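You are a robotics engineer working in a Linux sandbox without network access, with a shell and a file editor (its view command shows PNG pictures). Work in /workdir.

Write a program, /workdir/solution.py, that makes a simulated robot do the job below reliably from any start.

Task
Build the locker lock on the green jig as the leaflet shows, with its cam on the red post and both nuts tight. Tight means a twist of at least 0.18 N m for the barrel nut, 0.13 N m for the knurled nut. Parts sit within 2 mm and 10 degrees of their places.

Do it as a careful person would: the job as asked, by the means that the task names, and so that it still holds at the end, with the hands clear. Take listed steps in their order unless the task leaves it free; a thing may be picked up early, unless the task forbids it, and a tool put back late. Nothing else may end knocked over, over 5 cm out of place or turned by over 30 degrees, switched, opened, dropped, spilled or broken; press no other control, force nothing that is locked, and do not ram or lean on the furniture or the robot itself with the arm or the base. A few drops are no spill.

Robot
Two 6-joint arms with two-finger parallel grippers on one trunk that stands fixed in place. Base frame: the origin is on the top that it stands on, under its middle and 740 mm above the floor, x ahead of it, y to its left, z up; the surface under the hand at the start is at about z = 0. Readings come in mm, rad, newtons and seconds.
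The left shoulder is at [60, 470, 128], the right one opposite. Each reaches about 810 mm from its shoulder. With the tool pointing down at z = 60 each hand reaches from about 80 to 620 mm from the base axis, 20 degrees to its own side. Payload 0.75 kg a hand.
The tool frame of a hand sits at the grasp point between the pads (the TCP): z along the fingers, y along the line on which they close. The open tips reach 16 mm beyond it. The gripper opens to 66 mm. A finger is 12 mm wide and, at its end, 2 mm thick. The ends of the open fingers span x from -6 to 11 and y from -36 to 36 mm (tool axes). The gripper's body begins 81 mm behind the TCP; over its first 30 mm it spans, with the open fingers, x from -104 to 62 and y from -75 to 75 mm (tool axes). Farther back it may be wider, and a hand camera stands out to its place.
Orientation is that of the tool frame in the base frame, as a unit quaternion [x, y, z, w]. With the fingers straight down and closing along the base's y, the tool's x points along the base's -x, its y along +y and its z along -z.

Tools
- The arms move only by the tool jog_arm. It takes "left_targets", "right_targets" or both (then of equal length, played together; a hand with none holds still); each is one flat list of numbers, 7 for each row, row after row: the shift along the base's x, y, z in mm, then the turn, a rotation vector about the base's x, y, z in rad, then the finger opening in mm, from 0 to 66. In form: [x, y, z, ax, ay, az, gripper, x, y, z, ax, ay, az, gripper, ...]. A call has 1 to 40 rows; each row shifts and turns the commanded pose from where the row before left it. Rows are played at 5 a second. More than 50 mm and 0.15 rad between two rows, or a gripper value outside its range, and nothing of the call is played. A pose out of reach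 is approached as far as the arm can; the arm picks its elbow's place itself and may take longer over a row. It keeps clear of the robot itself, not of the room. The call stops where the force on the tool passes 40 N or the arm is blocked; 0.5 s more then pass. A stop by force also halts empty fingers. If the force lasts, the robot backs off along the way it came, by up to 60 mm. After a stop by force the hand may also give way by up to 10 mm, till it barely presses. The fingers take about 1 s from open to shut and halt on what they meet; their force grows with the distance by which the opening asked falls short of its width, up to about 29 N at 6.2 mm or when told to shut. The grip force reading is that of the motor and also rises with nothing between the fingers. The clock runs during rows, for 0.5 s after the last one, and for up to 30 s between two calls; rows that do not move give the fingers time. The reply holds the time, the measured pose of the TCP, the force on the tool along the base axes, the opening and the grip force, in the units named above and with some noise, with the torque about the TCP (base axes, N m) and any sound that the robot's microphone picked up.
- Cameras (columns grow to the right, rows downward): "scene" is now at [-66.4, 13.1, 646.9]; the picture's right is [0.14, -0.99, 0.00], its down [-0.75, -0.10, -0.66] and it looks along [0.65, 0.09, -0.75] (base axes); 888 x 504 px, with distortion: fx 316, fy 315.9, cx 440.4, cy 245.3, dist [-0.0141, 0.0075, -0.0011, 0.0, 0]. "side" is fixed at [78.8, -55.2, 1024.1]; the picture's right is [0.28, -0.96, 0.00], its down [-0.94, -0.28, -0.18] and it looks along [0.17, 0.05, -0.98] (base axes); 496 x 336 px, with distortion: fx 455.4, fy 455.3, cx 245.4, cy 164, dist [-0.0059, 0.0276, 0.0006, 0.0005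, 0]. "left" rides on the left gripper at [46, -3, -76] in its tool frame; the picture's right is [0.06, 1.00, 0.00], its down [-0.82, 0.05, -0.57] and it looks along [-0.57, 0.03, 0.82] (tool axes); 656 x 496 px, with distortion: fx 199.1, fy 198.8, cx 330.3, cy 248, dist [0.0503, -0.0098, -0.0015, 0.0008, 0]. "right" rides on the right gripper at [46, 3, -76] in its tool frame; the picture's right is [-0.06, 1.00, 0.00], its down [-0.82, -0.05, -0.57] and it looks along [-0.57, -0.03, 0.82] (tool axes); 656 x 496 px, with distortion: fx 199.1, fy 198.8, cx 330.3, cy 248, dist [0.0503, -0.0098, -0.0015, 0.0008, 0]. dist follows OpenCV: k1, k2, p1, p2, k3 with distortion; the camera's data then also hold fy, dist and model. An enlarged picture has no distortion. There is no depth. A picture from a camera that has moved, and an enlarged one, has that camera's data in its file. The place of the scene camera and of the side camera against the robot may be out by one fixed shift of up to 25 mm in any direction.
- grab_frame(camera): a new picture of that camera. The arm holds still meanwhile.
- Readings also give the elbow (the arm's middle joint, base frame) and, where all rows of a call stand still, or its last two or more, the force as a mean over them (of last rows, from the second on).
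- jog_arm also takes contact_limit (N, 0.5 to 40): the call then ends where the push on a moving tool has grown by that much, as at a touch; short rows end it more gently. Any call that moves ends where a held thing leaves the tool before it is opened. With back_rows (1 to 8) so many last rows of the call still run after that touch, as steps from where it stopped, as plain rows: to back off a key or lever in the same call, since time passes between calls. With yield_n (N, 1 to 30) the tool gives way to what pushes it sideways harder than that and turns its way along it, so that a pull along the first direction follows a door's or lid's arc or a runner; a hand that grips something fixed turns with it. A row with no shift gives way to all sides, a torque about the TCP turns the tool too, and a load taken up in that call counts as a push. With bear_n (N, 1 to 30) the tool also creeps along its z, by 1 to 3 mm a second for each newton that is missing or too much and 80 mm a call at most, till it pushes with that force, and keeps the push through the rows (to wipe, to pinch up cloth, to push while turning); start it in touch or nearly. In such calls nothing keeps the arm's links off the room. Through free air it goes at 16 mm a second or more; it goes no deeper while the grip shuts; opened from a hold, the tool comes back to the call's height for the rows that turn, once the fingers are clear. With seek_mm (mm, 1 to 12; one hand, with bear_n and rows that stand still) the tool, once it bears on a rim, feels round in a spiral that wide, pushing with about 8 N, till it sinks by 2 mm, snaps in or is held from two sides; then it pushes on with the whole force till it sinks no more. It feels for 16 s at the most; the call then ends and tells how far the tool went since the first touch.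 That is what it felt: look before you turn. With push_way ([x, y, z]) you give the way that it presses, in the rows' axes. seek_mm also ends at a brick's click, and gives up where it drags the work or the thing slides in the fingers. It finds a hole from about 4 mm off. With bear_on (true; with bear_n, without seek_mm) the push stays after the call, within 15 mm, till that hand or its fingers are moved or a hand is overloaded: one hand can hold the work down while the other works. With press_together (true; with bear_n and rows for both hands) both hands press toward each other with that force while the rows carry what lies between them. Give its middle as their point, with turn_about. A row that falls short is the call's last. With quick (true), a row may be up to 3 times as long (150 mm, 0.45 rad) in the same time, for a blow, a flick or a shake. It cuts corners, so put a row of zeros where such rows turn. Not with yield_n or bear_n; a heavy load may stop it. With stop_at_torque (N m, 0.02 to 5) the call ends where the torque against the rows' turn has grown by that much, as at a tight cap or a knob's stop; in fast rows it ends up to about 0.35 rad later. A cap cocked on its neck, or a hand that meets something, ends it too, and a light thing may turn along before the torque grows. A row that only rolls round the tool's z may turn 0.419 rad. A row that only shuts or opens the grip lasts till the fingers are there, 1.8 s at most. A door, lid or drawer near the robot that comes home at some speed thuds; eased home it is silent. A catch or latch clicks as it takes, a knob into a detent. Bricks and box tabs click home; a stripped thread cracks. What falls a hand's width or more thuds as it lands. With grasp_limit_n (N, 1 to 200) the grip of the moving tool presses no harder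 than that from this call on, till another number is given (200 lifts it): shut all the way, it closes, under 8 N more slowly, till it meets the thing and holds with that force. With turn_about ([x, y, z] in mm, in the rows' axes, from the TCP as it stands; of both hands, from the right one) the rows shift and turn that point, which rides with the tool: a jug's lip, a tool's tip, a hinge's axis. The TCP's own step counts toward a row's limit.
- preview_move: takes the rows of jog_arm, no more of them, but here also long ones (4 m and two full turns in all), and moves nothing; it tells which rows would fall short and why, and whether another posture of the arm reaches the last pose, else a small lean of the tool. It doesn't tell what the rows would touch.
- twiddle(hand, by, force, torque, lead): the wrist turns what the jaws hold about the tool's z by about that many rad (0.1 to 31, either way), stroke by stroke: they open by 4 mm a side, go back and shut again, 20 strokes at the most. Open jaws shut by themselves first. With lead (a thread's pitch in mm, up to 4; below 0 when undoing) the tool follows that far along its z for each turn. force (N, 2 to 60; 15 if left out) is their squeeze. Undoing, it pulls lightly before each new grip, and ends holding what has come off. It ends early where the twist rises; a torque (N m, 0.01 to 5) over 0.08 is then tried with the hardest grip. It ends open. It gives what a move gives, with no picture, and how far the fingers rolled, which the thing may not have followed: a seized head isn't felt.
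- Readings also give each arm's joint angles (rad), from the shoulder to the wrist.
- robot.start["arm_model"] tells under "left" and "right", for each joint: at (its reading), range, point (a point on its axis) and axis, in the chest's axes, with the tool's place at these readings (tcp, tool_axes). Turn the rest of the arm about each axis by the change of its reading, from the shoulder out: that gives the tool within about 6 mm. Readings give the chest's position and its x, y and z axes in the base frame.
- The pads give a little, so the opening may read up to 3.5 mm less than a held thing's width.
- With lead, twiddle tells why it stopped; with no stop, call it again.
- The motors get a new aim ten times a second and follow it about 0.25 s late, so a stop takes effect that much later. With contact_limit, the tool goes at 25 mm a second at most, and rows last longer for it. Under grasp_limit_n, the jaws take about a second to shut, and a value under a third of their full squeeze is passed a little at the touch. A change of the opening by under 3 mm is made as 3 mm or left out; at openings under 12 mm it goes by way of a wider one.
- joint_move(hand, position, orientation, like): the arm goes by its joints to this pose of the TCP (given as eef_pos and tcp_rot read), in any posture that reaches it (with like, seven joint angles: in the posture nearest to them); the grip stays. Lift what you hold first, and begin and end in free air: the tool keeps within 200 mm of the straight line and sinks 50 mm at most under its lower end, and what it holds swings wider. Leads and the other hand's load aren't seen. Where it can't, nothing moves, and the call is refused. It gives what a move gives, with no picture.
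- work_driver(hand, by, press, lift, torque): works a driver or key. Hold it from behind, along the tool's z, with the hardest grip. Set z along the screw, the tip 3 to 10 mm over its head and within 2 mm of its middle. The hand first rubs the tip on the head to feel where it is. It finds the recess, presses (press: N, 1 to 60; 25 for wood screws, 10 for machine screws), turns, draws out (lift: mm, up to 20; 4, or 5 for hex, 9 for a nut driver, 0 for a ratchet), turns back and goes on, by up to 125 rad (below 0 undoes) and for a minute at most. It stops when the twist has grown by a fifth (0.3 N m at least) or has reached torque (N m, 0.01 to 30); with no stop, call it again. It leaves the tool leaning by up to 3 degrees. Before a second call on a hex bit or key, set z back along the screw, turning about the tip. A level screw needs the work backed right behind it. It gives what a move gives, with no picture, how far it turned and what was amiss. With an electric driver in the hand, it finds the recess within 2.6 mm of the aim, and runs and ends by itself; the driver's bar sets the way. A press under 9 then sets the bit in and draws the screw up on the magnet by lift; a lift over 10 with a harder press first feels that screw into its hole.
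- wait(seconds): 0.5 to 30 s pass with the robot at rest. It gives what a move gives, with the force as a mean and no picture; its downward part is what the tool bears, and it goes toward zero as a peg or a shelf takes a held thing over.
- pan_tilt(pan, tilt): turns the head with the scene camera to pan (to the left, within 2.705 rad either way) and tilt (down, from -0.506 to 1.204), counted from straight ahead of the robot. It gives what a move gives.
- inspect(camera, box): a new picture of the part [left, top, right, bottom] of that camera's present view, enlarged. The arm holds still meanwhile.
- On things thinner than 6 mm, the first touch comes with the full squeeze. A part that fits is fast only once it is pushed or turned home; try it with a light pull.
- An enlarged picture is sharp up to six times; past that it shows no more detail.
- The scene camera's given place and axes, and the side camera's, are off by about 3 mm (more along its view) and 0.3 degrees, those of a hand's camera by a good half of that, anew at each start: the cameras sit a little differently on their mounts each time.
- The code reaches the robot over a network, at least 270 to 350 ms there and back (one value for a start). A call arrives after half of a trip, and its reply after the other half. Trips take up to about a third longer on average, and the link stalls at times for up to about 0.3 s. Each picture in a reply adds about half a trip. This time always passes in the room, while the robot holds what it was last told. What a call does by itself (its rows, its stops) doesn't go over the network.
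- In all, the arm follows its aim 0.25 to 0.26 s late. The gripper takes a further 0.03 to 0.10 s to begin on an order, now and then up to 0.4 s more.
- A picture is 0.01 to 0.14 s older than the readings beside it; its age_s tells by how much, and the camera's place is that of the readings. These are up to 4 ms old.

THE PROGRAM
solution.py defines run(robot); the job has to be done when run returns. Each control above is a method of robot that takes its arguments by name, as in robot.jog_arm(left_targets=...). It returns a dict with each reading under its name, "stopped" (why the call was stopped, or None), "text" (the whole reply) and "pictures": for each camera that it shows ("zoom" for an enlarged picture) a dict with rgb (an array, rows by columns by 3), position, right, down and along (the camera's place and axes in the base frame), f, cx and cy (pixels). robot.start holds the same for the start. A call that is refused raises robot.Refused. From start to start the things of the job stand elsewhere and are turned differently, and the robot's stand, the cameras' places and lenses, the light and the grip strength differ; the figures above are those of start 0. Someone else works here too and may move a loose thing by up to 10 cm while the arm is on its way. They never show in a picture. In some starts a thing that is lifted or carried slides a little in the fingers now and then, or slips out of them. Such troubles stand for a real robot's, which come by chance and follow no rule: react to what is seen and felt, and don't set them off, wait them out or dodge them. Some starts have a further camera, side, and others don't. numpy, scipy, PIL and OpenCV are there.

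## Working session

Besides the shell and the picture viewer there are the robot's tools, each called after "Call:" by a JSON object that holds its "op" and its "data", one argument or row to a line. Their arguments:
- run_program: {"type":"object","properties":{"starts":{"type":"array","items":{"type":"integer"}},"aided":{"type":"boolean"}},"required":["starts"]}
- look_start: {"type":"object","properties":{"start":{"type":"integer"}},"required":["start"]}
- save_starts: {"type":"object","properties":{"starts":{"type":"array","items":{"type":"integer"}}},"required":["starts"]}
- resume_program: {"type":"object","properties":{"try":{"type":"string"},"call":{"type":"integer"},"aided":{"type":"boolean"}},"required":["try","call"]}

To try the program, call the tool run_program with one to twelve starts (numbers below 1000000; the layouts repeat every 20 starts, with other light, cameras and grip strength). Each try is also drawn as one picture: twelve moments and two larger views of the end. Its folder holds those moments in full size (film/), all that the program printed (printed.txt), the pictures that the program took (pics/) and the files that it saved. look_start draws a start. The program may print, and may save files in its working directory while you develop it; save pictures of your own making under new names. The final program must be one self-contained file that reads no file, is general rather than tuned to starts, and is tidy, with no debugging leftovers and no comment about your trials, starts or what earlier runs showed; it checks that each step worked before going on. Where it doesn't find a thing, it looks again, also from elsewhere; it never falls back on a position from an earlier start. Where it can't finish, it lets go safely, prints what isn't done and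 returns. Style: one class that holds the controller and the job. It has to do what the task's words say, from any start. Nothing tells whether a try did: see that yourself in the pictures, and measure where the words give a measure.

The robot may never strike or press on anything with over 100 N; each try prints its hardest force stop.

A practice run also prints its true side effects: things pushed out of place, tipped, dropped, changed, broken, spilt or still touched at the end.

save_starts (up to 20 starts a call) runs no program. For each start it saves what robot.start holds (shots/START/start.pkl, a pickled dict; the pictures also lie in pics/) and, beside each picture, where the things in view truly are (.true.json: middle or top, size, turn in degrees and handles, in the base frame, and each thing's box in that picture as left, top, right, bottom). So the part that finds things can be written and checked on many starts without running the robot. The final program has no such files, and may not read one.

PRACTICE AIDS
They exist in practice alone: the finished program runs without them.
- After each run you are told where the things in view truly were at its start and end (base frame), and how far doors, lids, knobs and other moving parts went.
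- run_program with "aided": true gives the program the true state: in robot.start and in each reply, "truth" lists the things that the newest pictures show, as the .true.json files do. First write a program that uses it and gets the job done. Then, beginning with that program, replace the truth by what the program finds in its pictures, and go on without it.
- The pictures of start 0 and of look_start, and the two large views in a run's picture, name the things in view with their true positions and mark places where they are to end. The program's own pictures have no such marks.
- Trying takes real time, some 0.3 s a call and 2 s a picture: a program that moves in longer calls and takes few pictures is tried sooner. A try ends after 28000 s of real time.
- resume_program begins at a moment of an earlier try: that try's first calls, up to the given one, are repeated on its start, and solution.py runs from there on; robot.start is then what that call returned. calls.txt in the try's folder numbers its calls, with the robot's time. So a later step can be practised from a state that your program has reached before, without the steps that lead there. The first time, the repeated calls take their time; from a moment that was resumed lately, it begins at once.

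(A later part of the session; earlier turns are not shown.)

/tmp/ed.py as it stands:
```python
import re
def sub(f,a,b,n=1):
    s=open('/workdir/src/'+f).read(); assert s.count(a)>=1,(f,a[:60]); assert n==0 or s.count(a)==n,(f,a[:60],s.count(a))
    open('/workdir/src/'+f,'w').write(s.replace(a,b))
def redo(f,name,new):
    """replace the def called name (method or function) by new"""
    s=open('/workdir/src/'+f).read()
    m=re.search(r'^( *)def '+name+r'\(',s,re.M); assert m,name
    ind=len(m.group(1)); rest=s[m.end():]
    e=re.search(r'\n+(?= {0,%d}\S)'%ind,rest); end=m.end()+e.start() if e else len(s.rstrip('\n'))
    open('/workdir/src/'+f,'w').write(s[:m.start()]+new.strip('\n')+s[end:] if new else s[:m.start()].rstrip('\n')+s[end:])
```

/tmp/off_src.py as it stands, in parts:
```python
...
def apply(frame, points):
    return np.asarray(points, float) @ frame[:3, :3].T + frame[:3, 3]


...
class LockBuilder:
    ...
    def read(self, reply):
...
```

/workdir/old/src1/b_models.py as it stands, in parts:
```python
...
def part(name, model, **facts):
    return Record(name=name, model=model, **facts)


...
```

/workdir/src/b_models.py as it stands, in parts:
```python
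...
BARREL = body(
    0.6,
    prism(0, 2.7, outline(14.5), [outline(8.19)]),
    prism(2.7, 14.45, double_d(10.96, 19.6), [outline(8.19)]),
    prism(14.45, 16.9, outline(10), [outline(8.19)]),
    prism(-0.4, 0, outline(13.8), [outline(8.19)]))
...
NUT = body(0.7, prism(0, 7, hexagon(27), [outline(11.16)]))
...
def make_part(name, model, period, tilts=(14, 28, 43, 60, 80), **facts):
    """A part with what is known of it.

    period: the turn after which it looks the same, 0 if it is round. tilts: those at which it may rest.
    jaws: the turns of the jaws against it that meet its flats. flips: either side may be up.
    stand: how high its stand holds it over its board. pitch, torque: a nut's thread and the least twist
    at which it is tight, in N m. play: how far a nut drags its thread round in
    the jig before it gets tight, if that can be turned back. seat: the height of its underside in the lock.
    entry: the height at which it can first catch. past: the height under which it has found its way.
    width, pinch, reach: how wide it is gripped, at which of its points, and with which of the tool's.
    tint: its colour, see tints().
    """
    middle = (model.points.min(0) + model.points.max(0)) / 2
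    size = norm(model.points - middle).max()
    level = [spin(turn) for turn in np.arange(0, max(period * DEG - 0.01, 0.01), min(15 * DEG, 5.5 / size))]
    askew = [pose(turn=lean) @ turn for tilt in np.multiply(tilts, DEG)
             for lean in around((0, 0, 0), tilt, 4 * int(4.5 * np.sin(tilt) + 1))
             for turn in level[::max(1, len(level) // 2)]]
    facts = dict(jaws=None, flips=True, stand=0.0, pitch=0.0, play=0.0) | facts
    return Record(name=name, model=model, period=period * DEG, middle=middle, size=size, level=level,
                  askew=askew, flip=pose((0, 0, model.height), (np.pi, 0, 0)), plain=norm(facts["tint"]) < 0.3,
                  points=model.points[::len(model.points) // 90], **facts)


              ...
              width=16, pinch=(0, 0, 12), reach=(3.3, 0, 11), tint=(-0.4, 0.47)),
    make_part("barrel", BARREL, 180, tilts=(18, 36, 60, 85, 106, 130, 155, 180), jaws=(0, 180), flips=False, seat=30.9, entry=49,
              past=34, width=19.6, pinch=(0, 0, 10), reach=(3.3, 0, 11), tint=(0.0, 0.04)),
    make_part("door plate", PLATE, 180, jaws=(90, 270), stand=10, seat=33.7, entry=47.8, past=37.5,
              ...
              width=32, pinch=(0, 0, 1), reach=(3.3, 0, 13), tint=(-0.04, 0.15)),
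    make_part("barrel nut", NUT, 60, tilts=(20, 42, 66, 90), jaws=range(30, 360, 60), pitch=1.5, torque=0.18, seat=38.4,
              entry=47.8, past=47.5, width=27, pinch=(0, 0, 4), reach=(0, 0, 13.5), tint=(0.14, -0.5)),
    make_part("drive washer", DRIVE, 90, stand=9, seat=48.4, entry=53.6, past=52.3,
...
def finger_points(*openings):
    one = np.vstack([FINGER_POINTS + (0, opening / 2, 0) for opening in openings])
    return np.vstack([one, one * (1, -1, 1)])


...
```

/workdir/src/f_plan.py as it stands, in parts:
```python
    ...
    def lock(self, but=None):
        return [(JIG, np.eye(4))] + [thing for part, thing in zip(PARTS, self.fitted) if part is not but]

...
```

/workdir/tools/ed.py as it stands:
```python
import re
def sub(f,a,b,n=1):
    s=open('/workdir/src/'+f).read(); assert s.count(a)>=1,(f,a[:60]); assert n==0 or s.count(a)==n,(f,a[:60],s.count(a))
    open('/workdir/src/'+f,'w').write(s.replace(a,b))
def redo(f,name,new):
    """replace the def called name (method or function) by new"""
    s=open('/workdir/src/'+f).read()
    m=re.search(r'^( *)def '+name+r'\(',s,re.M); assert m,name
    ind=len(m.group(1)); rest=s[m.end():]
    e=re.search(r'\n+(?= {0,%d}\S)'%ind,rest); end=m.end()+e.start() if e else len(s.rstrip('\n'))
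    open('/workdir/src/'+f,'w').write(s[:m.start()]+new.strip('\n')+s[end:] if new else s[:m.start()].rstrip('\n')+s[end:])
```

```bash
cd /workdir && sed -n 1400,1836p solution.py
```

```text
    def approach(self, part):
        """Brings the fingertips down to the part, looking on the way. Returns the plan for it."""
        plan = self.plan_pick(part, self.arms)
        arm = plan.arm
        self.make_way(arm)
        for _ in range(3):
            arm.opening = min(plan.openings[0] + 12, 66)
            self.travel(arm, self.lookout(part, plan))
            self.look_for(arm, part)
            before, plan = plan, self.plan_pick(part, [arm])
            if norm(gap(before.target, plan.target) * TURN_WEIGHT) < 25:
                break
        if norm(gap(self.tool(arm), plan.target @ rise(-HOVER)) * TURN_WEIGHT) > 30:
            self.travel(arm, plan.target @ rise(-HOVER))
        self.tried.append(plan)
        arm.opening, place = plan.openings[0], self.lying[part.name]
        self.glide(arm, plan.target @ rise(3 - HOVER), plan.target @ rise(-11), pace=10)
        lean = 0.05 if tilt_of(place) > 0.06 else 0.003
        found = self.look_again(arm, part, place, 3, (2, 2, 1.5, lean, lean, 0.05))
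        seen = found.pose @ spin(self.idle_turn(part, inv(found.pose) @ place))
        shift = apply(seen - place, part.middle)
        if found.score > 0.35 and norm(shift) < 5:
            place = self.lying[part.name] = seen if norm(gap(place, seen)[3:]) < 0.2 else pose(shift) @ place
        elif not plan.shift.any():
            raise RuntimeError(f"the {part.name} has moved")
        self.steer(arm, rise(4) @ place @ inv(plan.grip) @ rise(-3 * plan.shift.any()), slack=1.0)
        self.sink(arm, place @ inv(plan.grip))
        return plan

    def pick(self, part):
        """Picks the part up, first drawing it into the open if need be. Returns the arm that holds it."""
        for _ in range(5):
            self.locate(part)
            plan = self.approach(part)
            arm, place = plan.arm, self.lying[part.name]
            if not plan.shift.any():
                break
            self.glide(arm, pose(plan.shift - UP) @ place @ inv(plan.grip), pace=3)
            self.glide(arm, self.tool(arm) @ rise(-HOVER), pace=8)
            self.lying[part.name] = pose(0.6 * plan.shift) @ place
            self.tried = [tried for tried in self.tried if tried.shift.any()]
        else:
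            raise RuntimeError(f"the {part.name} does not come into the open")
        self.set_jaws(arm, 0, grasp_limit_n=200)
        if not part.width - PADS < arm.width < np.ptp(apply(plan.grip, part.points)[:, 1]) + 2.5:
            raise RuntimeError(f"the jaws missed the {part.name}")
        arm.part, arm.grip = part, inv(self.tool(arm)) @ self.lying.pop(part.name)
        arm.grip[1, 3] = plan.grip[1, 3]
        aside = pose(self.way_out(arm) + UP) @ self.tool(arm)
        self.glide(arm, aside, rise(HOVER - 5) @ aside, pace=8)
        if part.stand and abs(place[2, 3] - BOARD.height - part.stand) < 2:
            self.stands.append((part.model, rise(-part.model.height - 1) @ place))
        self.check_grip(arm)
        self.tried = []
        return arm

    def idle_turn(self, part, frame):
        """The turn about the part's axis that is nearest to the frame's and leaves the part looking the same."""
        return yaw_of(frame) - (wrap(yaw_of(frame), part.period) if part.period else 0)

    def held(self, arm):
        return self.tool(arm) @ arm.grip

    def check_grip(self, arm):
        """Finds how the part now lies in the fingers."""
        part, place = arm.part, self.held(arm)
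        found = self.look_again(arm, part, place, 5, (2, 2, 1.5, 0.08, 0.08, 0.08))
        if found.score < 0.35:
            raise RuntimeError(f"the {part.name} cannot be made out in the fingers")
        arm.grip = inv(self.tool(arm)) @ found.pose @ spin(self.idle_turn(part, inv(found.pose) @ place))

    def release(self, arm):
        """Lets go, draws back a little, and returns where the part was."""
        place, arm.part = self.held(arm), None
        self.set_jaws(arm, arm.width + 12)
        self.glide(arm, self.tool(arm) @ rise(-10), pace=5)
        return place

    def resting_poses(self, arm):
        """Tool poses, with their costs, that put the held part down on a free place: upright, or else on its side."""
        part, shoulder, things = arm.part, self.shoulder(arm), self.obstacles()[1:]
        spots = lattice((-200, 200), (-420, 420), (5, 5))[::2]
        radii = norm((spots - shoulder)[:, :2])
        costs = (np.maximum(75 - distance(things, spots), 0) / 4 + np.maximum(np.abs(radii - 310) - 40, 0) / 20
                 + np.maximum(shoulder[0] - 60 - spots[:, 0], 0) / 10 + norm(spots - self.held(arm)[:3, 3]) / 150)
        costs += sum(20 * (norm((spots - tried.target[:3, 3])[:, :2]) < 60) for tried in self.tried)
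        upright = np.arctan2(-arm.grip[0, 2], -arm.grip[2, 2])
        topple = np.arctan2(part.points[:, 1].max(), part.middle[2]) / DEG
        tilts = [(15 * share, share * topple) for share in (0, 0.23, 0.46, 0.7)] + [(30, 100), (33, 115)]
        for _ in range(5):
            spot = np.argmin(costs)
            for cost, tilt in tilts:
                lean = np.sign(upright) * tilt * DEG - upright
                for turn in np.arange(12) * 30 * DEG if abs(lean) < 56 * DEG else ():
                    tool = spin(turn) @ DOWN @ pose(turn=(0, lean, 0))
                    lowest = apply(tool, np.vstack([apply(arm.grip, part.points), finger_points(arm.width)]))[:, 2].min()
                    shift = (spots[spot] - apply(tool @ arm.grip, part.middle)) * (1, 1, 0) - lowest * UP
                    outward = (tool @ arm.grip)[:2, 2] @ (spots[spot] - shoulder)[:2] / radii[spot]
                    yield costs[spot] + cost - 3 * outward * (tilt > 90), pose(shift) @ tool
            costs[norm(spots - spots[spot]) < 60] += 50

    def set_down(self, arm):
        """Puts the held part on the table, where it can be gripped better."""
        part, least, target = arm.part, np.inf, None
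        for cost, tool in sorted(self.resting_poses(arm), key=lambda option: option[0]):
            if cost > least:
                break
            postures = [self.solve(arm, frame) for frame in (rise(2.5) @ tool, rise(HOVER) @ tool, tool @ rise(-HOVER))]
            if all(joints is not None for joints in postures):
                crowding, spare = self.crowding(arm, postures, finger_points(arm.width + 12), 2.0)
                cost += crowding + 0.3 * np.abs(postures[0] - arm.joints).sum()
                if spare > 0 and cost < least and self.permitted(arm, postures):
                    least, target = cost, tool
        if target is None:
            raise RuntimeError(f"there is no place to put the {part.name} down")
        self.tried.append(Record(arm=arm, target=target, shift=np.zeros(3)))
        self.travel(arm, rise(HOVER) @ target)
        self.glide(arm, rise(6) @ target, pace=7)
        self.sink(arm, rise(-1) @ target)
        self.tried = []
        found = self.look_again(arm, part, self.release(arm), 10, (2, 2, 3, 0.05, 0.05, 0.08))
        self.glide(arm, self.tool(arm) @ rise(10 - HOVER), pace=10)
        if found.score > 0.45:
            self.lying[part.name] = found.pose

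    # ------------------------------------------------------------ fitting

    def stroke_range(self, arm, part):
        """The widest range of wrist turns, counted in the sense that tightens, that is free over the lock."""
        joints = self.solve(arm, rise(part.seat + part.pinch[2] + part.reach[2]) @ DOWN)
        if joints is None:
            raise RuntimeError(f"the lock is out of the {arm.hand} arm's reach")
        runs = [[]]
        for turn in np.linspace(-2.8, 2.8, 29):
            postures = [np.r_[joints[:ROLL], -arm.side * turn]]
            if self.crowding(arm, postures)[1] > 3 and self.permitted(arm, postures):
                runs[-1].append(turn)
            else:
                runs.append([])
        turns = max(runs, key=len)
        if len(turns) < 10:
            raise RuntimeError(f"there is no room to turn the {part.name}")
        return turns[0], turns[-1]

    def plan_fit(self, arm):
        """The held part's place in the lock, turned as suits the arm best; None if this grip will not do."""
        part, pitch = arm.part, tilt_of(arm.grip @ DOWN)
        centred = pitch < 4 * DEG and norm(arm.grip[:2, 3]) < 1.6
        if pitch > 32 * DEG or arm.width > part.width + 2 or part.pitch and not centred:
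            return None
        roll = -arm.side * (self.stroke_range(arm, part)[0] + 0.5) if part.pitch else 0
        least, result = np.inf, None
        for turn in np.arange(0, 359 * DEG, part.period or 30 * DEG):
            target = rise(part.seat) @ spin(turn)
            postures = [self.solve(arm, rise(up) @ target @ inv(arm.grip)) for up in (4, ABOVE - part.seat)]
            if all(joints is not None for joints in postures):
                crowding, spare = self.crowding(arm, postures, finger_points(part.width + 6), 2.0)
                cost = crowding + abs(postures[0][ROLL] - roll)
                if spare > -1 and cost < least and self.permitted(arm, postures):
                    least, result = cost, target
        return result

    def sight_lock(self, arm, target):
        """The target, set right by what the hand camera sees of the lock from beside the held part."""
        part = arm.part
        over = rise(ABOVE - part.seat) @ target @ inv(arm.grip)
        aside = [pose(over[:3, :2] @ (-15, side * (part.width / 2 + 12)) * (1, 1, 0)) @ over for side in (-1, 1)]
        aside.sort(key=lambda frame: norm(frame[:3, 3] - self.shoulder(arm)) + frame[0, 3])
        self.travel(arm, next((frame for frame in aside if self.reachable(arm, frame)), over))
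        screens = self.screens(arm) + [(part.model, self.held(arm))]
        model, place = screens[min(len(self.fitted), 2 if part.model is PLATE else 1)]
        screens = [thing for thing in screens if thing[0] is not model]
        view = self.view(arm, around((0, 0, 48), 25) if self.fitted else around((0, 0, 28), 55))
        found = search(view, model, [place @ spin(turn) for turn in (0, -0.12, 0.12)], 3,
                       (1.5, 1.5, 0.5, 0.003, 0.003, 0.1), screens, tries=6, least=0.1)
        if found.score < 0.35:
            return target
        keyed = part.model is DRIVE or part.model is CAM
        return pose((*found.pose[:2, 3], 0), (0, 0, keyed * wrap(yaw_of(found.pose), np.pi / 2))) @ target

    def wiggle(self, arm, target, radius, twist):
        """Circles the held part about the target's axis while it bears lightly."""
        rates, used = self.rates(arm, arm.grip), [WAIST, SHOULDER, WRIST, ROLL]
        error = gap(self.held(arm), target)[[0, 1, 2, 5]] * (1, 1, 0, 1)
        aims, before = [], np.zeros(6)
        for angle, share in zip(np.arange(8) * 2 * np.pi / 6, [1] * 7 + [0]):
            change = np.zeros(6)
            sway = share * np.array([radius * np.cos(angle), radius * np.sin(angle), 0, twist * np.sin(2 * angle)])
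            change[used] = np.linalg.solve(rates[[0, 1, 2, 5]][:, used], error + sway - (0, 0, 2.5, 0))
            aims.append(self.aim(arm, arm.joints + change, change - before * (np.arange(6) != SHOULDER)))
            before = change
        self.play(arm, aims)

    def line_up(self, arm, target):
        """Brings the held part onto the target's axis, just above where it can first catch."""
        part, held = arm.part, self.held(arm)
        beside = norm((held - target)[:2, 3]) > 3 or held[2, 3] > STUD
        foot, clear = rise(-part.seat) @ target, ABOVE if beside else part.entry + 5
        self.glide(arm, rise(max(clear - held[2, 3], 0)) @ self.tool(arm), rise(clear) @ foot @ inv(arm.grip), pace=8)
        self.check_grip(arm)
        for height in sorted({STUD if beside and self.fitted else part.entry, part.entry}, reverse=True):
            if self.held(arm)[2, 3] > height + 13:
                self.glide(arm, rise(height + 6) @ foot @ inv(arm.grip), pace=4)
            self.sink(arm, rise(height + 3) @ foot, arm.grip)
            self.steer(arm, rise(height + 2) @ foot, arm.grip, slack=0.5 if height == part.entry else 0.7)

    def insert(self, arm, target):
        """Lowers the held part into the lock, feeling about for its way wherever it catches."""
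        part = arm.part
        targets = [self.sight_lock(arm, target)]
        if part.model is PLUG:
            # The slot is hidden under the plug and may run either way across its square.
            targets.append(targets[0] @ spin(-arm.side * np.copysign(np.pi / 2, arm.joints[ROLL])))
        for radii, target in product(((0.5, 0.9), (0.7, 1.2, 1.7), (0.9, 1.5, 2.2)), targets):
            self.line_up(arm, target)
            self.sink(arm, target, arm.grip)
            for radius in radii:
                if self.held(arm)[2, 3] > part.past:
                    self.wiggle(arm, target, radius, 0.04 * radius * (not part.pitch))
                    self.sink(arm, target, arm.grip)
            self.check_grip(arm)
            if self.held(arm)[2, 3] < part.past and norm((self.held(arm) - target)[:2, 3]) < 3:
                return
        raise RuntimeError(f"the {part.name} does not go on")

    def turned(self, arm):
        """The wrist's roll, counted in the sense that tightens a nut."""
        return -arm.side * arm.joints[ROLL]

    def grip_nut(self, arm, part, place, first):
        """Rolls the open hand back to the first turn and grips the nut on its thread. Returns the nut's pose."""
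        self.roll(arm, first - self.turned(arm))
        place = self.see_in_lock(arm, part, place)
        turn = yaw_of(self.tool(arm) @ DOWN) - (first - self.turned(arm))
        turn += wrap(yaw_of(place) + part.jaws[0] * DEG - turn, part.period) if part.jaws else 0
        target = pose((*place[:2, 3], max(place[2, 3] - 0.5, part.seat + 0.5))) @ inv(make_grip(part, turn))
        self.steer(arm, target, slack=0.7)
        self.set_jaws(arm, 0, grasp_limit_n=14 if part.jaws else 200)
        if abs(arm.width + 0.5 - part.width) > 3:
            raise RuntimeError(f"the jaws missed the {part.name} on its thread")
        return place

    def tighten(self, arm, part, last):
        """Turns the nut on in small steps with the hardest grip, and tells how sure it is to be tight.

        That is 1 at about twice the twist that it needs, and a half if the jaws slip round it at an ample twist.
        """
        self.jog(arm, [np.zeros(6)] * 3, grasp_limit_n=200)
        torques, most = [0.0] * 3, 0.0
        while self.turned(arm) < last + 0.1 and len(torques) < 22 and np.mean(torques[-4:]) > most - 0.05:
            torques.append(self.roll(arm, 0.03)[arm.hand + "_wrist_torque"][2] - ROLL_FRICTION)
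            most = max(most, np.mean(torques[-4:]))
            if np.mean(torques[-2:]) > 1.9 * part.torque:
                return 1.0
        return 0.5 * (most > 1.15 * part.torque)

    def ease_back(self, arm, part):
        """Turns the tight nut back, with what it has dragged along, through the play that lets them go freely."""
        start, torques = self.turned(arm), [0.0]
        while start - self.turned(arm) < part.play and np.mean(torques[-2:]) > -part.torque and len(torques) < 9:
            torques.append(self.roll(arm, -0.025)[arm.hand + "_wrist_torque"][2])

    def screw(self, arm, part, place):
        """Runs the nut down its thread stroke by stroke and tightens it. Returns where it is then seen."""
        first, last = self.stroke_range(arm, part)
        gripped, arm.part, tight, idle = arm.part is part, None, 0.0, 0.0
        for _ in range(int(100 / (last - first - 1))):
            if not gripped:
                place = self.grip_nut(arm, part, place, first + 0.35)
            start, press = self.turned(arm), np.eye(6)[SHOULDER] * 0.002
            self.play(arm, [self.aim(arm, arm.joints + press, press)])
            free = (place[2, 3] - part.seat - 0.8) / part.pitch * 2 * np.pi
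            stopped = self.roll(arm, last - start, 0.4 if free > last - start else 0.14, stop_at_torque=0.08)["stopped"]
            tight = tight + self.tighten(arm, part, last) if stopped else 0.0
            if tight >= 1:
                self.ease_back(arm, part)
            turn = self.turned(arm) - start
            place = rise(max(place[2, 3] - part.pitch * turn / (2 * np.pi), part.seat)) @ spin(yaw_of(place) - turn)
            self.set_jaws(arm, part.width + 15)
            gripped = False
            if stopped:
                self.glide(arm, rise(10) @ self.tool(arm), pace=5)
                self.reset_command(arm)
            elif self.tool(arm)[2, 3] < part.seat + 18:
                self.glide(arm, rise(3) @ self.tool(arm))
            if tight >= 1:
                return self.see_in_lock(arm, part, place)
            idle = idle + turn if free < 0 and not stopped else 0.0
            if idle > 6 * np.pi:
                self.lying[part.name] = place @ part.flip
                raise RuntimeError(f"the {part.name} finds no thread and has to be turned over")
        raise RuntimeError(f"the {part.name} does not get tight")

    def straight(self, part, place):
        """Whether the part, at that place in the lock, is level, centred and turned as it should be."""
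        turn = wrap(yaw_of(place), part.period) if part.period and not part.pitch else 0
        return norm(place[:2, 3]) < 2.5 and tilt_of(place) < 6 * DEG and abs(turn) < 8 * DEG

    def see_in_lock(self, arm, part, place):
        """The part's pose near that place in the lock, where it must be straight."""
        found = self.look_again(arm, part, place, 4, (1.5, 1.5, 3, 0.05, 0.05, 0.08))
        if found.score < 0.4 or not self.straight(part, found.pose):
            raise RuntimeError(f"the {part.name} is not straight in the lock")
        return found.pose

    def search_lock(self, arm, part):
        """Looks whether the part is on the lock. Returns its pose if it may stay; else it counts as loose."""
        self.make_way(arm)
        self.lying.pop(part.name, None)
        arm.opening, fits = min(part.width + 25, 66), [Record(score=0.0)]
        stations = (rise(part.entry + 32) @ spin(turn * arm.side) @ DOWN for turn in (0, -1.2, -2.2, 0.9))
        for station in stations:
            if len(fits) < 3 and best(fits).score < 0.58 and self.reachable(arm, station):
                self.travel(arm, station)
                view = self.view(arm, around((0, 0, part.seat), 2 * part.size + 8))
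                found = recognise(view, part, rise(part.entry), 12, self.screens(arm, part),
                                  heights=np.arange(part.seat, STUD + 2, 5) - part.entry)
                like = tint_match(view, part, found.pose, arm.table)
                fits.append(Record(pose=found.pose, score=found.score * (0.25 + 0.75 * like)))
        found = best(fits)
        if found.score > 0.38:
            highest = part.past if part.pitch else part.seat + SEATED
            if self.straight(part, found.pose) and part.seat - SEATED < found.pose[2, 3] < highest:
                return found.pose
            self.lying[part.name] = found.pose
        return None

    def undone(self):
        """Whether the part that was fitted last has come off its seat. It then counts as loose again."""
        part = PARTS[len(self.fitted) - 1]
        if not self.fitted or part.pitch or distance(self.loose(), 50 * UP) < 25:
            return False
        if self.search_lock(self.fitter, part) is not None:
            return False
        self.fitted.pop()
        return True

    def bring(self, part):
        """Fetches the part and puts it into the lock. Returns its pose there; a nut is still held."""
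        for _ in range(4):
            arm = self.pick(part)
            target = self.plan_fit(arm)
            if target is not None:
                self.fitter = arm
                self.insert(arm, target)
                return self.held(arm) if part.pitch else self.see_in_lock(arm, part, self.release(arm))
            self.set_down(arm)
        raise RuntimeError(f"there is no good grip on the {part.name}")

    def mount(self, part):
        """Gets the part to its seat from wherever it is, and checks that it sits there."""
        place = self.search_lock(self.fitter, part) if self.fitter and part.name not in self.lying else None
        if place is None:
            if self.fitter and self.undone():
                return
            place = self.bring(part)
        arm = self.fitter
        if part.pitch:
            place = self.screw(arm, part, place)
        self.glide(arm, rise(ABOVE + 15 - self.tool(arm)[2, 3]) @ self.tool(arm))
        if abs(place[2, 3] - part.seat) > SEATED:
            raise RuntimeError(f"the {part.name} is not on its seat")
        self.fitted.append((part.model, rise(part.seat) @ spin(yaw_of(place))))
        self.fitter = None

    def clear_away(self, part):
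        """Moves the part off the jig if it lies where the door plate would be in the way."""
        self.locate(part)
        if beyond(PLATE.prisms[0].shape, apply(self.lying[part.name], part.middle)) < 22:
            self.set_down(self.pick(part))

    # ------------------------------------------------------------ the whole job

    def unfold(self, arm):
        """Swings the arm out of the scene camera's view, high above the bench."""
        self.reset_command(arm)
        goal = self.solve(arm, pose((345, 470 * arm.side, 175)) @ DOWN)
        self.follow(arm, self.route(arm, np.linspace(self.via(arm, arm.joints, 200, (285, 285)), goal, 5), 30))
        arm.parked = True

    def recover(self, arm):
        """Brings the arm into free air with empty jaws, putting down what it still holds."""
        tool = self.tool(arm)
        if arm.parked or tool[2, 3] > 180 and not arm.part:
            return
        ways = [UP, unit(UP / 2 + unit((tool - arm.base)[:3, 3] * (1, 1, 0)))]
        if not arm.part:
            self.set_jaws(arm, arm.opening or arm.width + 8 * (arm.width > 2))
            ways.insert(0, -tool[:3, 2])
        for way in ways if tool[2, 3] < 120 else ():
            if self.reachable(arm, pose(HOVER * way) @ tool):
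                self.glide(arm, pose(HOVER * way) @ tool, pace=8)
                break
        self.reset_command(arm)
        if arm.part:
            self.set_down(arm)

    def persist(self, attempts, step, *args):
        """Does the step, beginning anew from wherever things are when it goes wrong. Tells whether it worked."""
        self.tried, self.mistaken = [], []
        for _ in range(attempts):
            try:
                for arm in self.arms if self.upset else ():
                    self.recover(arm)
                self.upset = False
                step(*args)
                return True
            except (RuntimeError, ValueError, self.robot.Refused) as trouble:
                print(f"Setback: {trouble}.")
                self.upset = True
        return False

    def build(self):
        if not (all(self.persist(3, self.unfold, arm) for arm in self.arms) and self.persist(2, self.find_jig)):
            return
        self.furnish()
        self.find_leaflet()
        if not all(self.persist(3, self.calibrate, arm) for arm in self.arms):
            return
        self.furnish()
        for part in PARTS[3:]:
            self.persist(3, self.clear_away, part)
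        for _ in range(2 * len(PARTS)):
            if len(self.fitted) == len(PARTS) or not self.persist(12, self.mount, PARTS[len(self.fitted)]):
                return

    def run(self):
        self.build()
        for arm in self.arms:
            self.persist(3, self.park, arm)
        missing = [part.name for part in PARTS[len(self.fitted):]]
        print("Not fitted: " + ", ".join(missing) + "." if missing else "The lock is built.")


def run(robot):
    LockBuilder(robot).run()
```

```bash
cd /workdir && python - <<'EOF'
exec(open('tools/ed.py').read())
sub('b_models.py','''    make_part("barrel", BARREL, 180, tilts=(18, 36, 60, 85, 106, 130, 155, 180), jaws=(0, 180), flips=False, seat=30.9, entry=49,
              past=34, width=19.6, pinch=(0, 0, 10), reach=(3.3, 0, 11), tint=(0.0, 0.04)),''',
'''    make_part("barrel", BARREL, 180, tilts=(18, 36, 60, 85, 106, 130, 155, 180), jaws=(0, 180), flips=False,
              seat=30.9, entry=49, past=34, width=19.6, pinch=(0, 0, 10), reach=(3.3, 0, 11), tint=(0.0, 0.04)),''')
sub('b_models.py','''    make_part("barrel nut", NUT, 60, tilts=(20, 42, 66, 90), jaws=range(30, 360, 60), pitch=1.5, torque=0.18, seat=38.4,
              entry=47.8, past=47.5,''','''    make_part("barrel nut", NUT, 60, tilts=(20, 42, 66, 90), jaws=range(30, 360, 60), pitch=1.5, torque=0.18,
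              seat=38.4, entry=47.8, past=47.5,''')
sub('b_models.py','''    stand: how high its stand holds it over its board. pitch, torque: a nut's thread and the least twist
    at which it is tight, in N m. play: how far a nut drags its thread round in
    the jig before it gets tight, if that can be turned back. seat: the height of its underside in the lock.
''','''    stand: how high its stand holds it over its board. pitch, torque: a nut's thread and the least twist
    at which it is tight, in N m. play: how far a nut drags its thread round in the jig before it gets tight,
    if that can be turned back. seat: the height of its underside in the lock.
''')
sub('g_job.py','''                    lowest = apply(tool, np.vstack([apply(arm.grip, part.points), finger_points(arm.width)]))[:, 2].min()
''','''                    lowest = apply(tool, points)[:, 2].min()
''')
sub('g_job.py','''        upright = np.arctan2(-arm.grip[0, 2], -arm.grip[2, 2])
''','''        points = np.vstack([apply(arm.grip, part.points), finger_points(arm.width)])
        upright = np.arctan2(-arm.grip[0, 2], -arm.grip[2, 2])
''')
sub('g_job.py','except (RuntimeError, ValueError, self.robot.Refused) as trouble:','except (RuntimeError, ValueError, LookupError, cv2.error, self.robot.Refused) as trouble:')
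EOF
python tools/build.py && (timeout 560 python tools/replay.py '029_*' 2>&1 | tail -40)
```

```text
1934 lines
END: KeyboardInterrupt: smoke ok
029_start41
   j72 l79 s71 s87 s73 s86 s75 s91 s73 s88 s75 s92 s73 s87 s76 s86 s76 s86 s71 s88 s75 s90 l79 b85 b81 b29 f70 f84 f93 f76 f77 f54! f00! f75
   j72 l79 s71 s87 s73 s86 s75 s91 s73 s88 s75 s92 s73 s87 s76 s86 s76 s86 s71 s88 s75 s90 l79 b85 b81 b29 f70 f84 f93 f76 f77 f54! f00! f75
029_start43
   j76 l96 s70 s93 s75 s85 s76 s89 s73 s87 s74 s89 s70 s93 s73 s85 s72 s93 s68 s91 s72 s92 l96 b85 b78 b28 f71 f80 f87 f77 f48 f71 f57 f75
   j76 l96 s70 s93 s75 s85 s76 s89 s73 s87 s74 s89 s70 s93 s73 s85 s72 s93 s68 s91 s72 s92 l96 b85 b78 b28 f71 f80 f87 f77 f48 f71 f57 f75
029_start44
   j77 l89 s72 s82 s77 s72 s71 s80 s73 s80 s73 s83 s73 s93 s75 s80 s72 s85 s70 s86 s74 s86 l90 b83 b70 b15 f79 f87 f62 f78 f82 f72 f64 f87
   j77 l89 s72 s82 s77 s72 s71 s80 s73 s80 s73 s83 s73 s93 s75 s80 s72 s85 s70 s86 s74 s86 l90 b83 b70 b15 f79 f87 f62 f78 f82 f72 f64 f87
029_start47
   j78 l96 s74 s92 s78 s83 s78 s89 s78 s89 s77 s92 s70 s93 s74 s82 s74 s90 s70 s91 s75 s90 l96 b73 b78 b43 f76 f87 f86 f80 f81 f70 f66 f84
   j78 l96 s74 s92 s78 s83 s78 s89 s78 s89 s77 s92 s70 s93 s74 s82 s74 s90 s70 s91 s75 s90 l96 b73 b78 b43 f76 f87 f86 f80 f81 f70 f66 f84
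029_start49
   j70 l86 s69 s86 s74 s83 s71 s92 s71 s90 s71 s90 s70 s88 s70 s78 s73 s79 s67 s85 s71 s83 l86 b86 b80 b80 f87 f78 f89 f76 f60 f73 f57 f76
   j70 l86 s69 s86 s74 s83 s71 s92 s71 s90 s71 s90 s70 s88 s70 s78 s73 s79 s67 s85 s71 s83 l86 b86 b80 b80 f87 f78 f89 f76 f60 f73 f57 f76
029_start52
   j78 l85 s73 s94 s77 s80 s72 s91 s71 s91 s72 s89 s71 s93 s73 s84 s73 s91 s68 s92 s72 s92 l85 b86 b81 b10 f81 f62 f85 f78 f81 f76 f70 f74
   j78 l85 s73 s94 s77 s80 s72 s91 s71 s91 s72 s89 s71 s93 s73 s84 s73 s91 s68 s92 s72 s92 l85 b86 b81 b10 f81 f62 f85 f78 f81 f76 f70 f74
029_start53
   j74 l87 s73 s63 s76 s85 s75 s89 s76 s87 s75 s89 s74 s93 s77 s92 s78 s95 s75 s95 s77 s94 l88 b82 b75 b28 f76 f88 f90 f78 f84 f74 f68 f88
   j74 l87 s73 s63 s76 s85 s75 s89 s76 s87 s75 s89 s74 s93 s77 s92 s78 s95 s75 s95 s77 s94 l88 b82 b75 b28 f76 f88 f90 f78 f84 f74 f68 f88
029_start54
   j77 l90 s72 s89 s72 s84 s75 s92 s74 s91 s75 s93 s72 s94 s71 s85 s72 s92 s67 s91 s72 s92 l90 b87 b80 b14 f73 f79 f93 f82 f73 f71 f67 f88
   j77 l90 s72 s89 s72 s84 s75 s92 s74 s91 s75 s93 s72 s94 s71 s85 s72 s92 s67 s91 s72 s92 l90 b87 b80 b14 f73 f79 f93 f82 f73 f71 f67 f88
029_start55
   j74 l87 s73 s90 s75 s77 s74 s88 s73 s87 s75 s89 s71 s96 s78 s87 s77 s95 s72 s95 s77 s95 l87 b80 b80 b11 f72 f82 f83 f77 f77 f70 f57 f71
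   j74 l87 s73 s90 s75 s77 s74 s88 s73 s87 s75 s89 s71 s96 s78 s87 s77 s95 s72 s95 s77 s95 l87 b80 b80 b11 f72 f82 f83 f77 f77 f70 f57 f71
029_start57
   j80 l97 s74 s94 s78 s92 s77 s94 s78 s94 s78 s94 s75 s50 s78 s84 s78 s92 s75 s92 s78 s94 l97 b91 b81 b52 f91 f88 f75 f88 f84 f77 f63 f92
   j80 l97 s74 s94 s78 s92 s77 s94 s78 s94 s78 s94 s75 s50 s78 s84 s78 s92 s75 s92 s78 s94 l97 b91 b81 b52 f91 f88 f75 f88 f84 f77 f63 f92
029_start58
   j82 l97 s68 s90 s71 s71 s69 s78 s70 s78 s71 s74 s72 s95 s74 s88 s75 s91 s72 s93 s76 s95 l97 b85 b77 b12 f80 f86 f91 f82 f66 f71 f69 f80
   j82 l97 s68 s90 s71 s71 s69 s78 s70 s78 s71 s74 s72 s95 s74 s88 s75 s91 s72 s93 s76 s95 l97 b85 b77 b12 f80 f86 f91 f83 f66 f71 f68 f80
029_start59
   j73 l96 s67 s92 s69 s79 s68 s89 s71 s89 s70 s92 s68 s94 s72 s88 s73 s89 s68 s91 s73 s90 l96 b81 b75 b11 f78 f83 f67 f81 f81 f75 f59 f78
   j73 l96 s67 s92 s69 s79 s68 s89 s71 s89 s70 s92 s68 s94 s72 s88 s73 s89 s68 s91 s73 s90 l96 b81 b75 b11 f78 f83 f67 f81 f81 f75 f59 f78
```

```bash
cd /workdir && python tools/build.py final && awk 'length>120 {print FNR": "$0}' solution.py; grep -n -i -E "truth|open\(|dbg|#D|import |start [0-9]|trial" solution.py; rm -rf old/src8; cp -r src old/src8; cp solution.py old/final8.py; df -h /workdir | tail -1
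```

```text
1837 lines
smoke ok
7:from itertools import product
8:from types import SimpleNamespace as Record
10:import cv2
11:import numpy as np
12:from scipy.optimize import least_squares
13:from scipy.spatial.transform import Rotation
/dev/vda        252G   11G   71G  13% /
```

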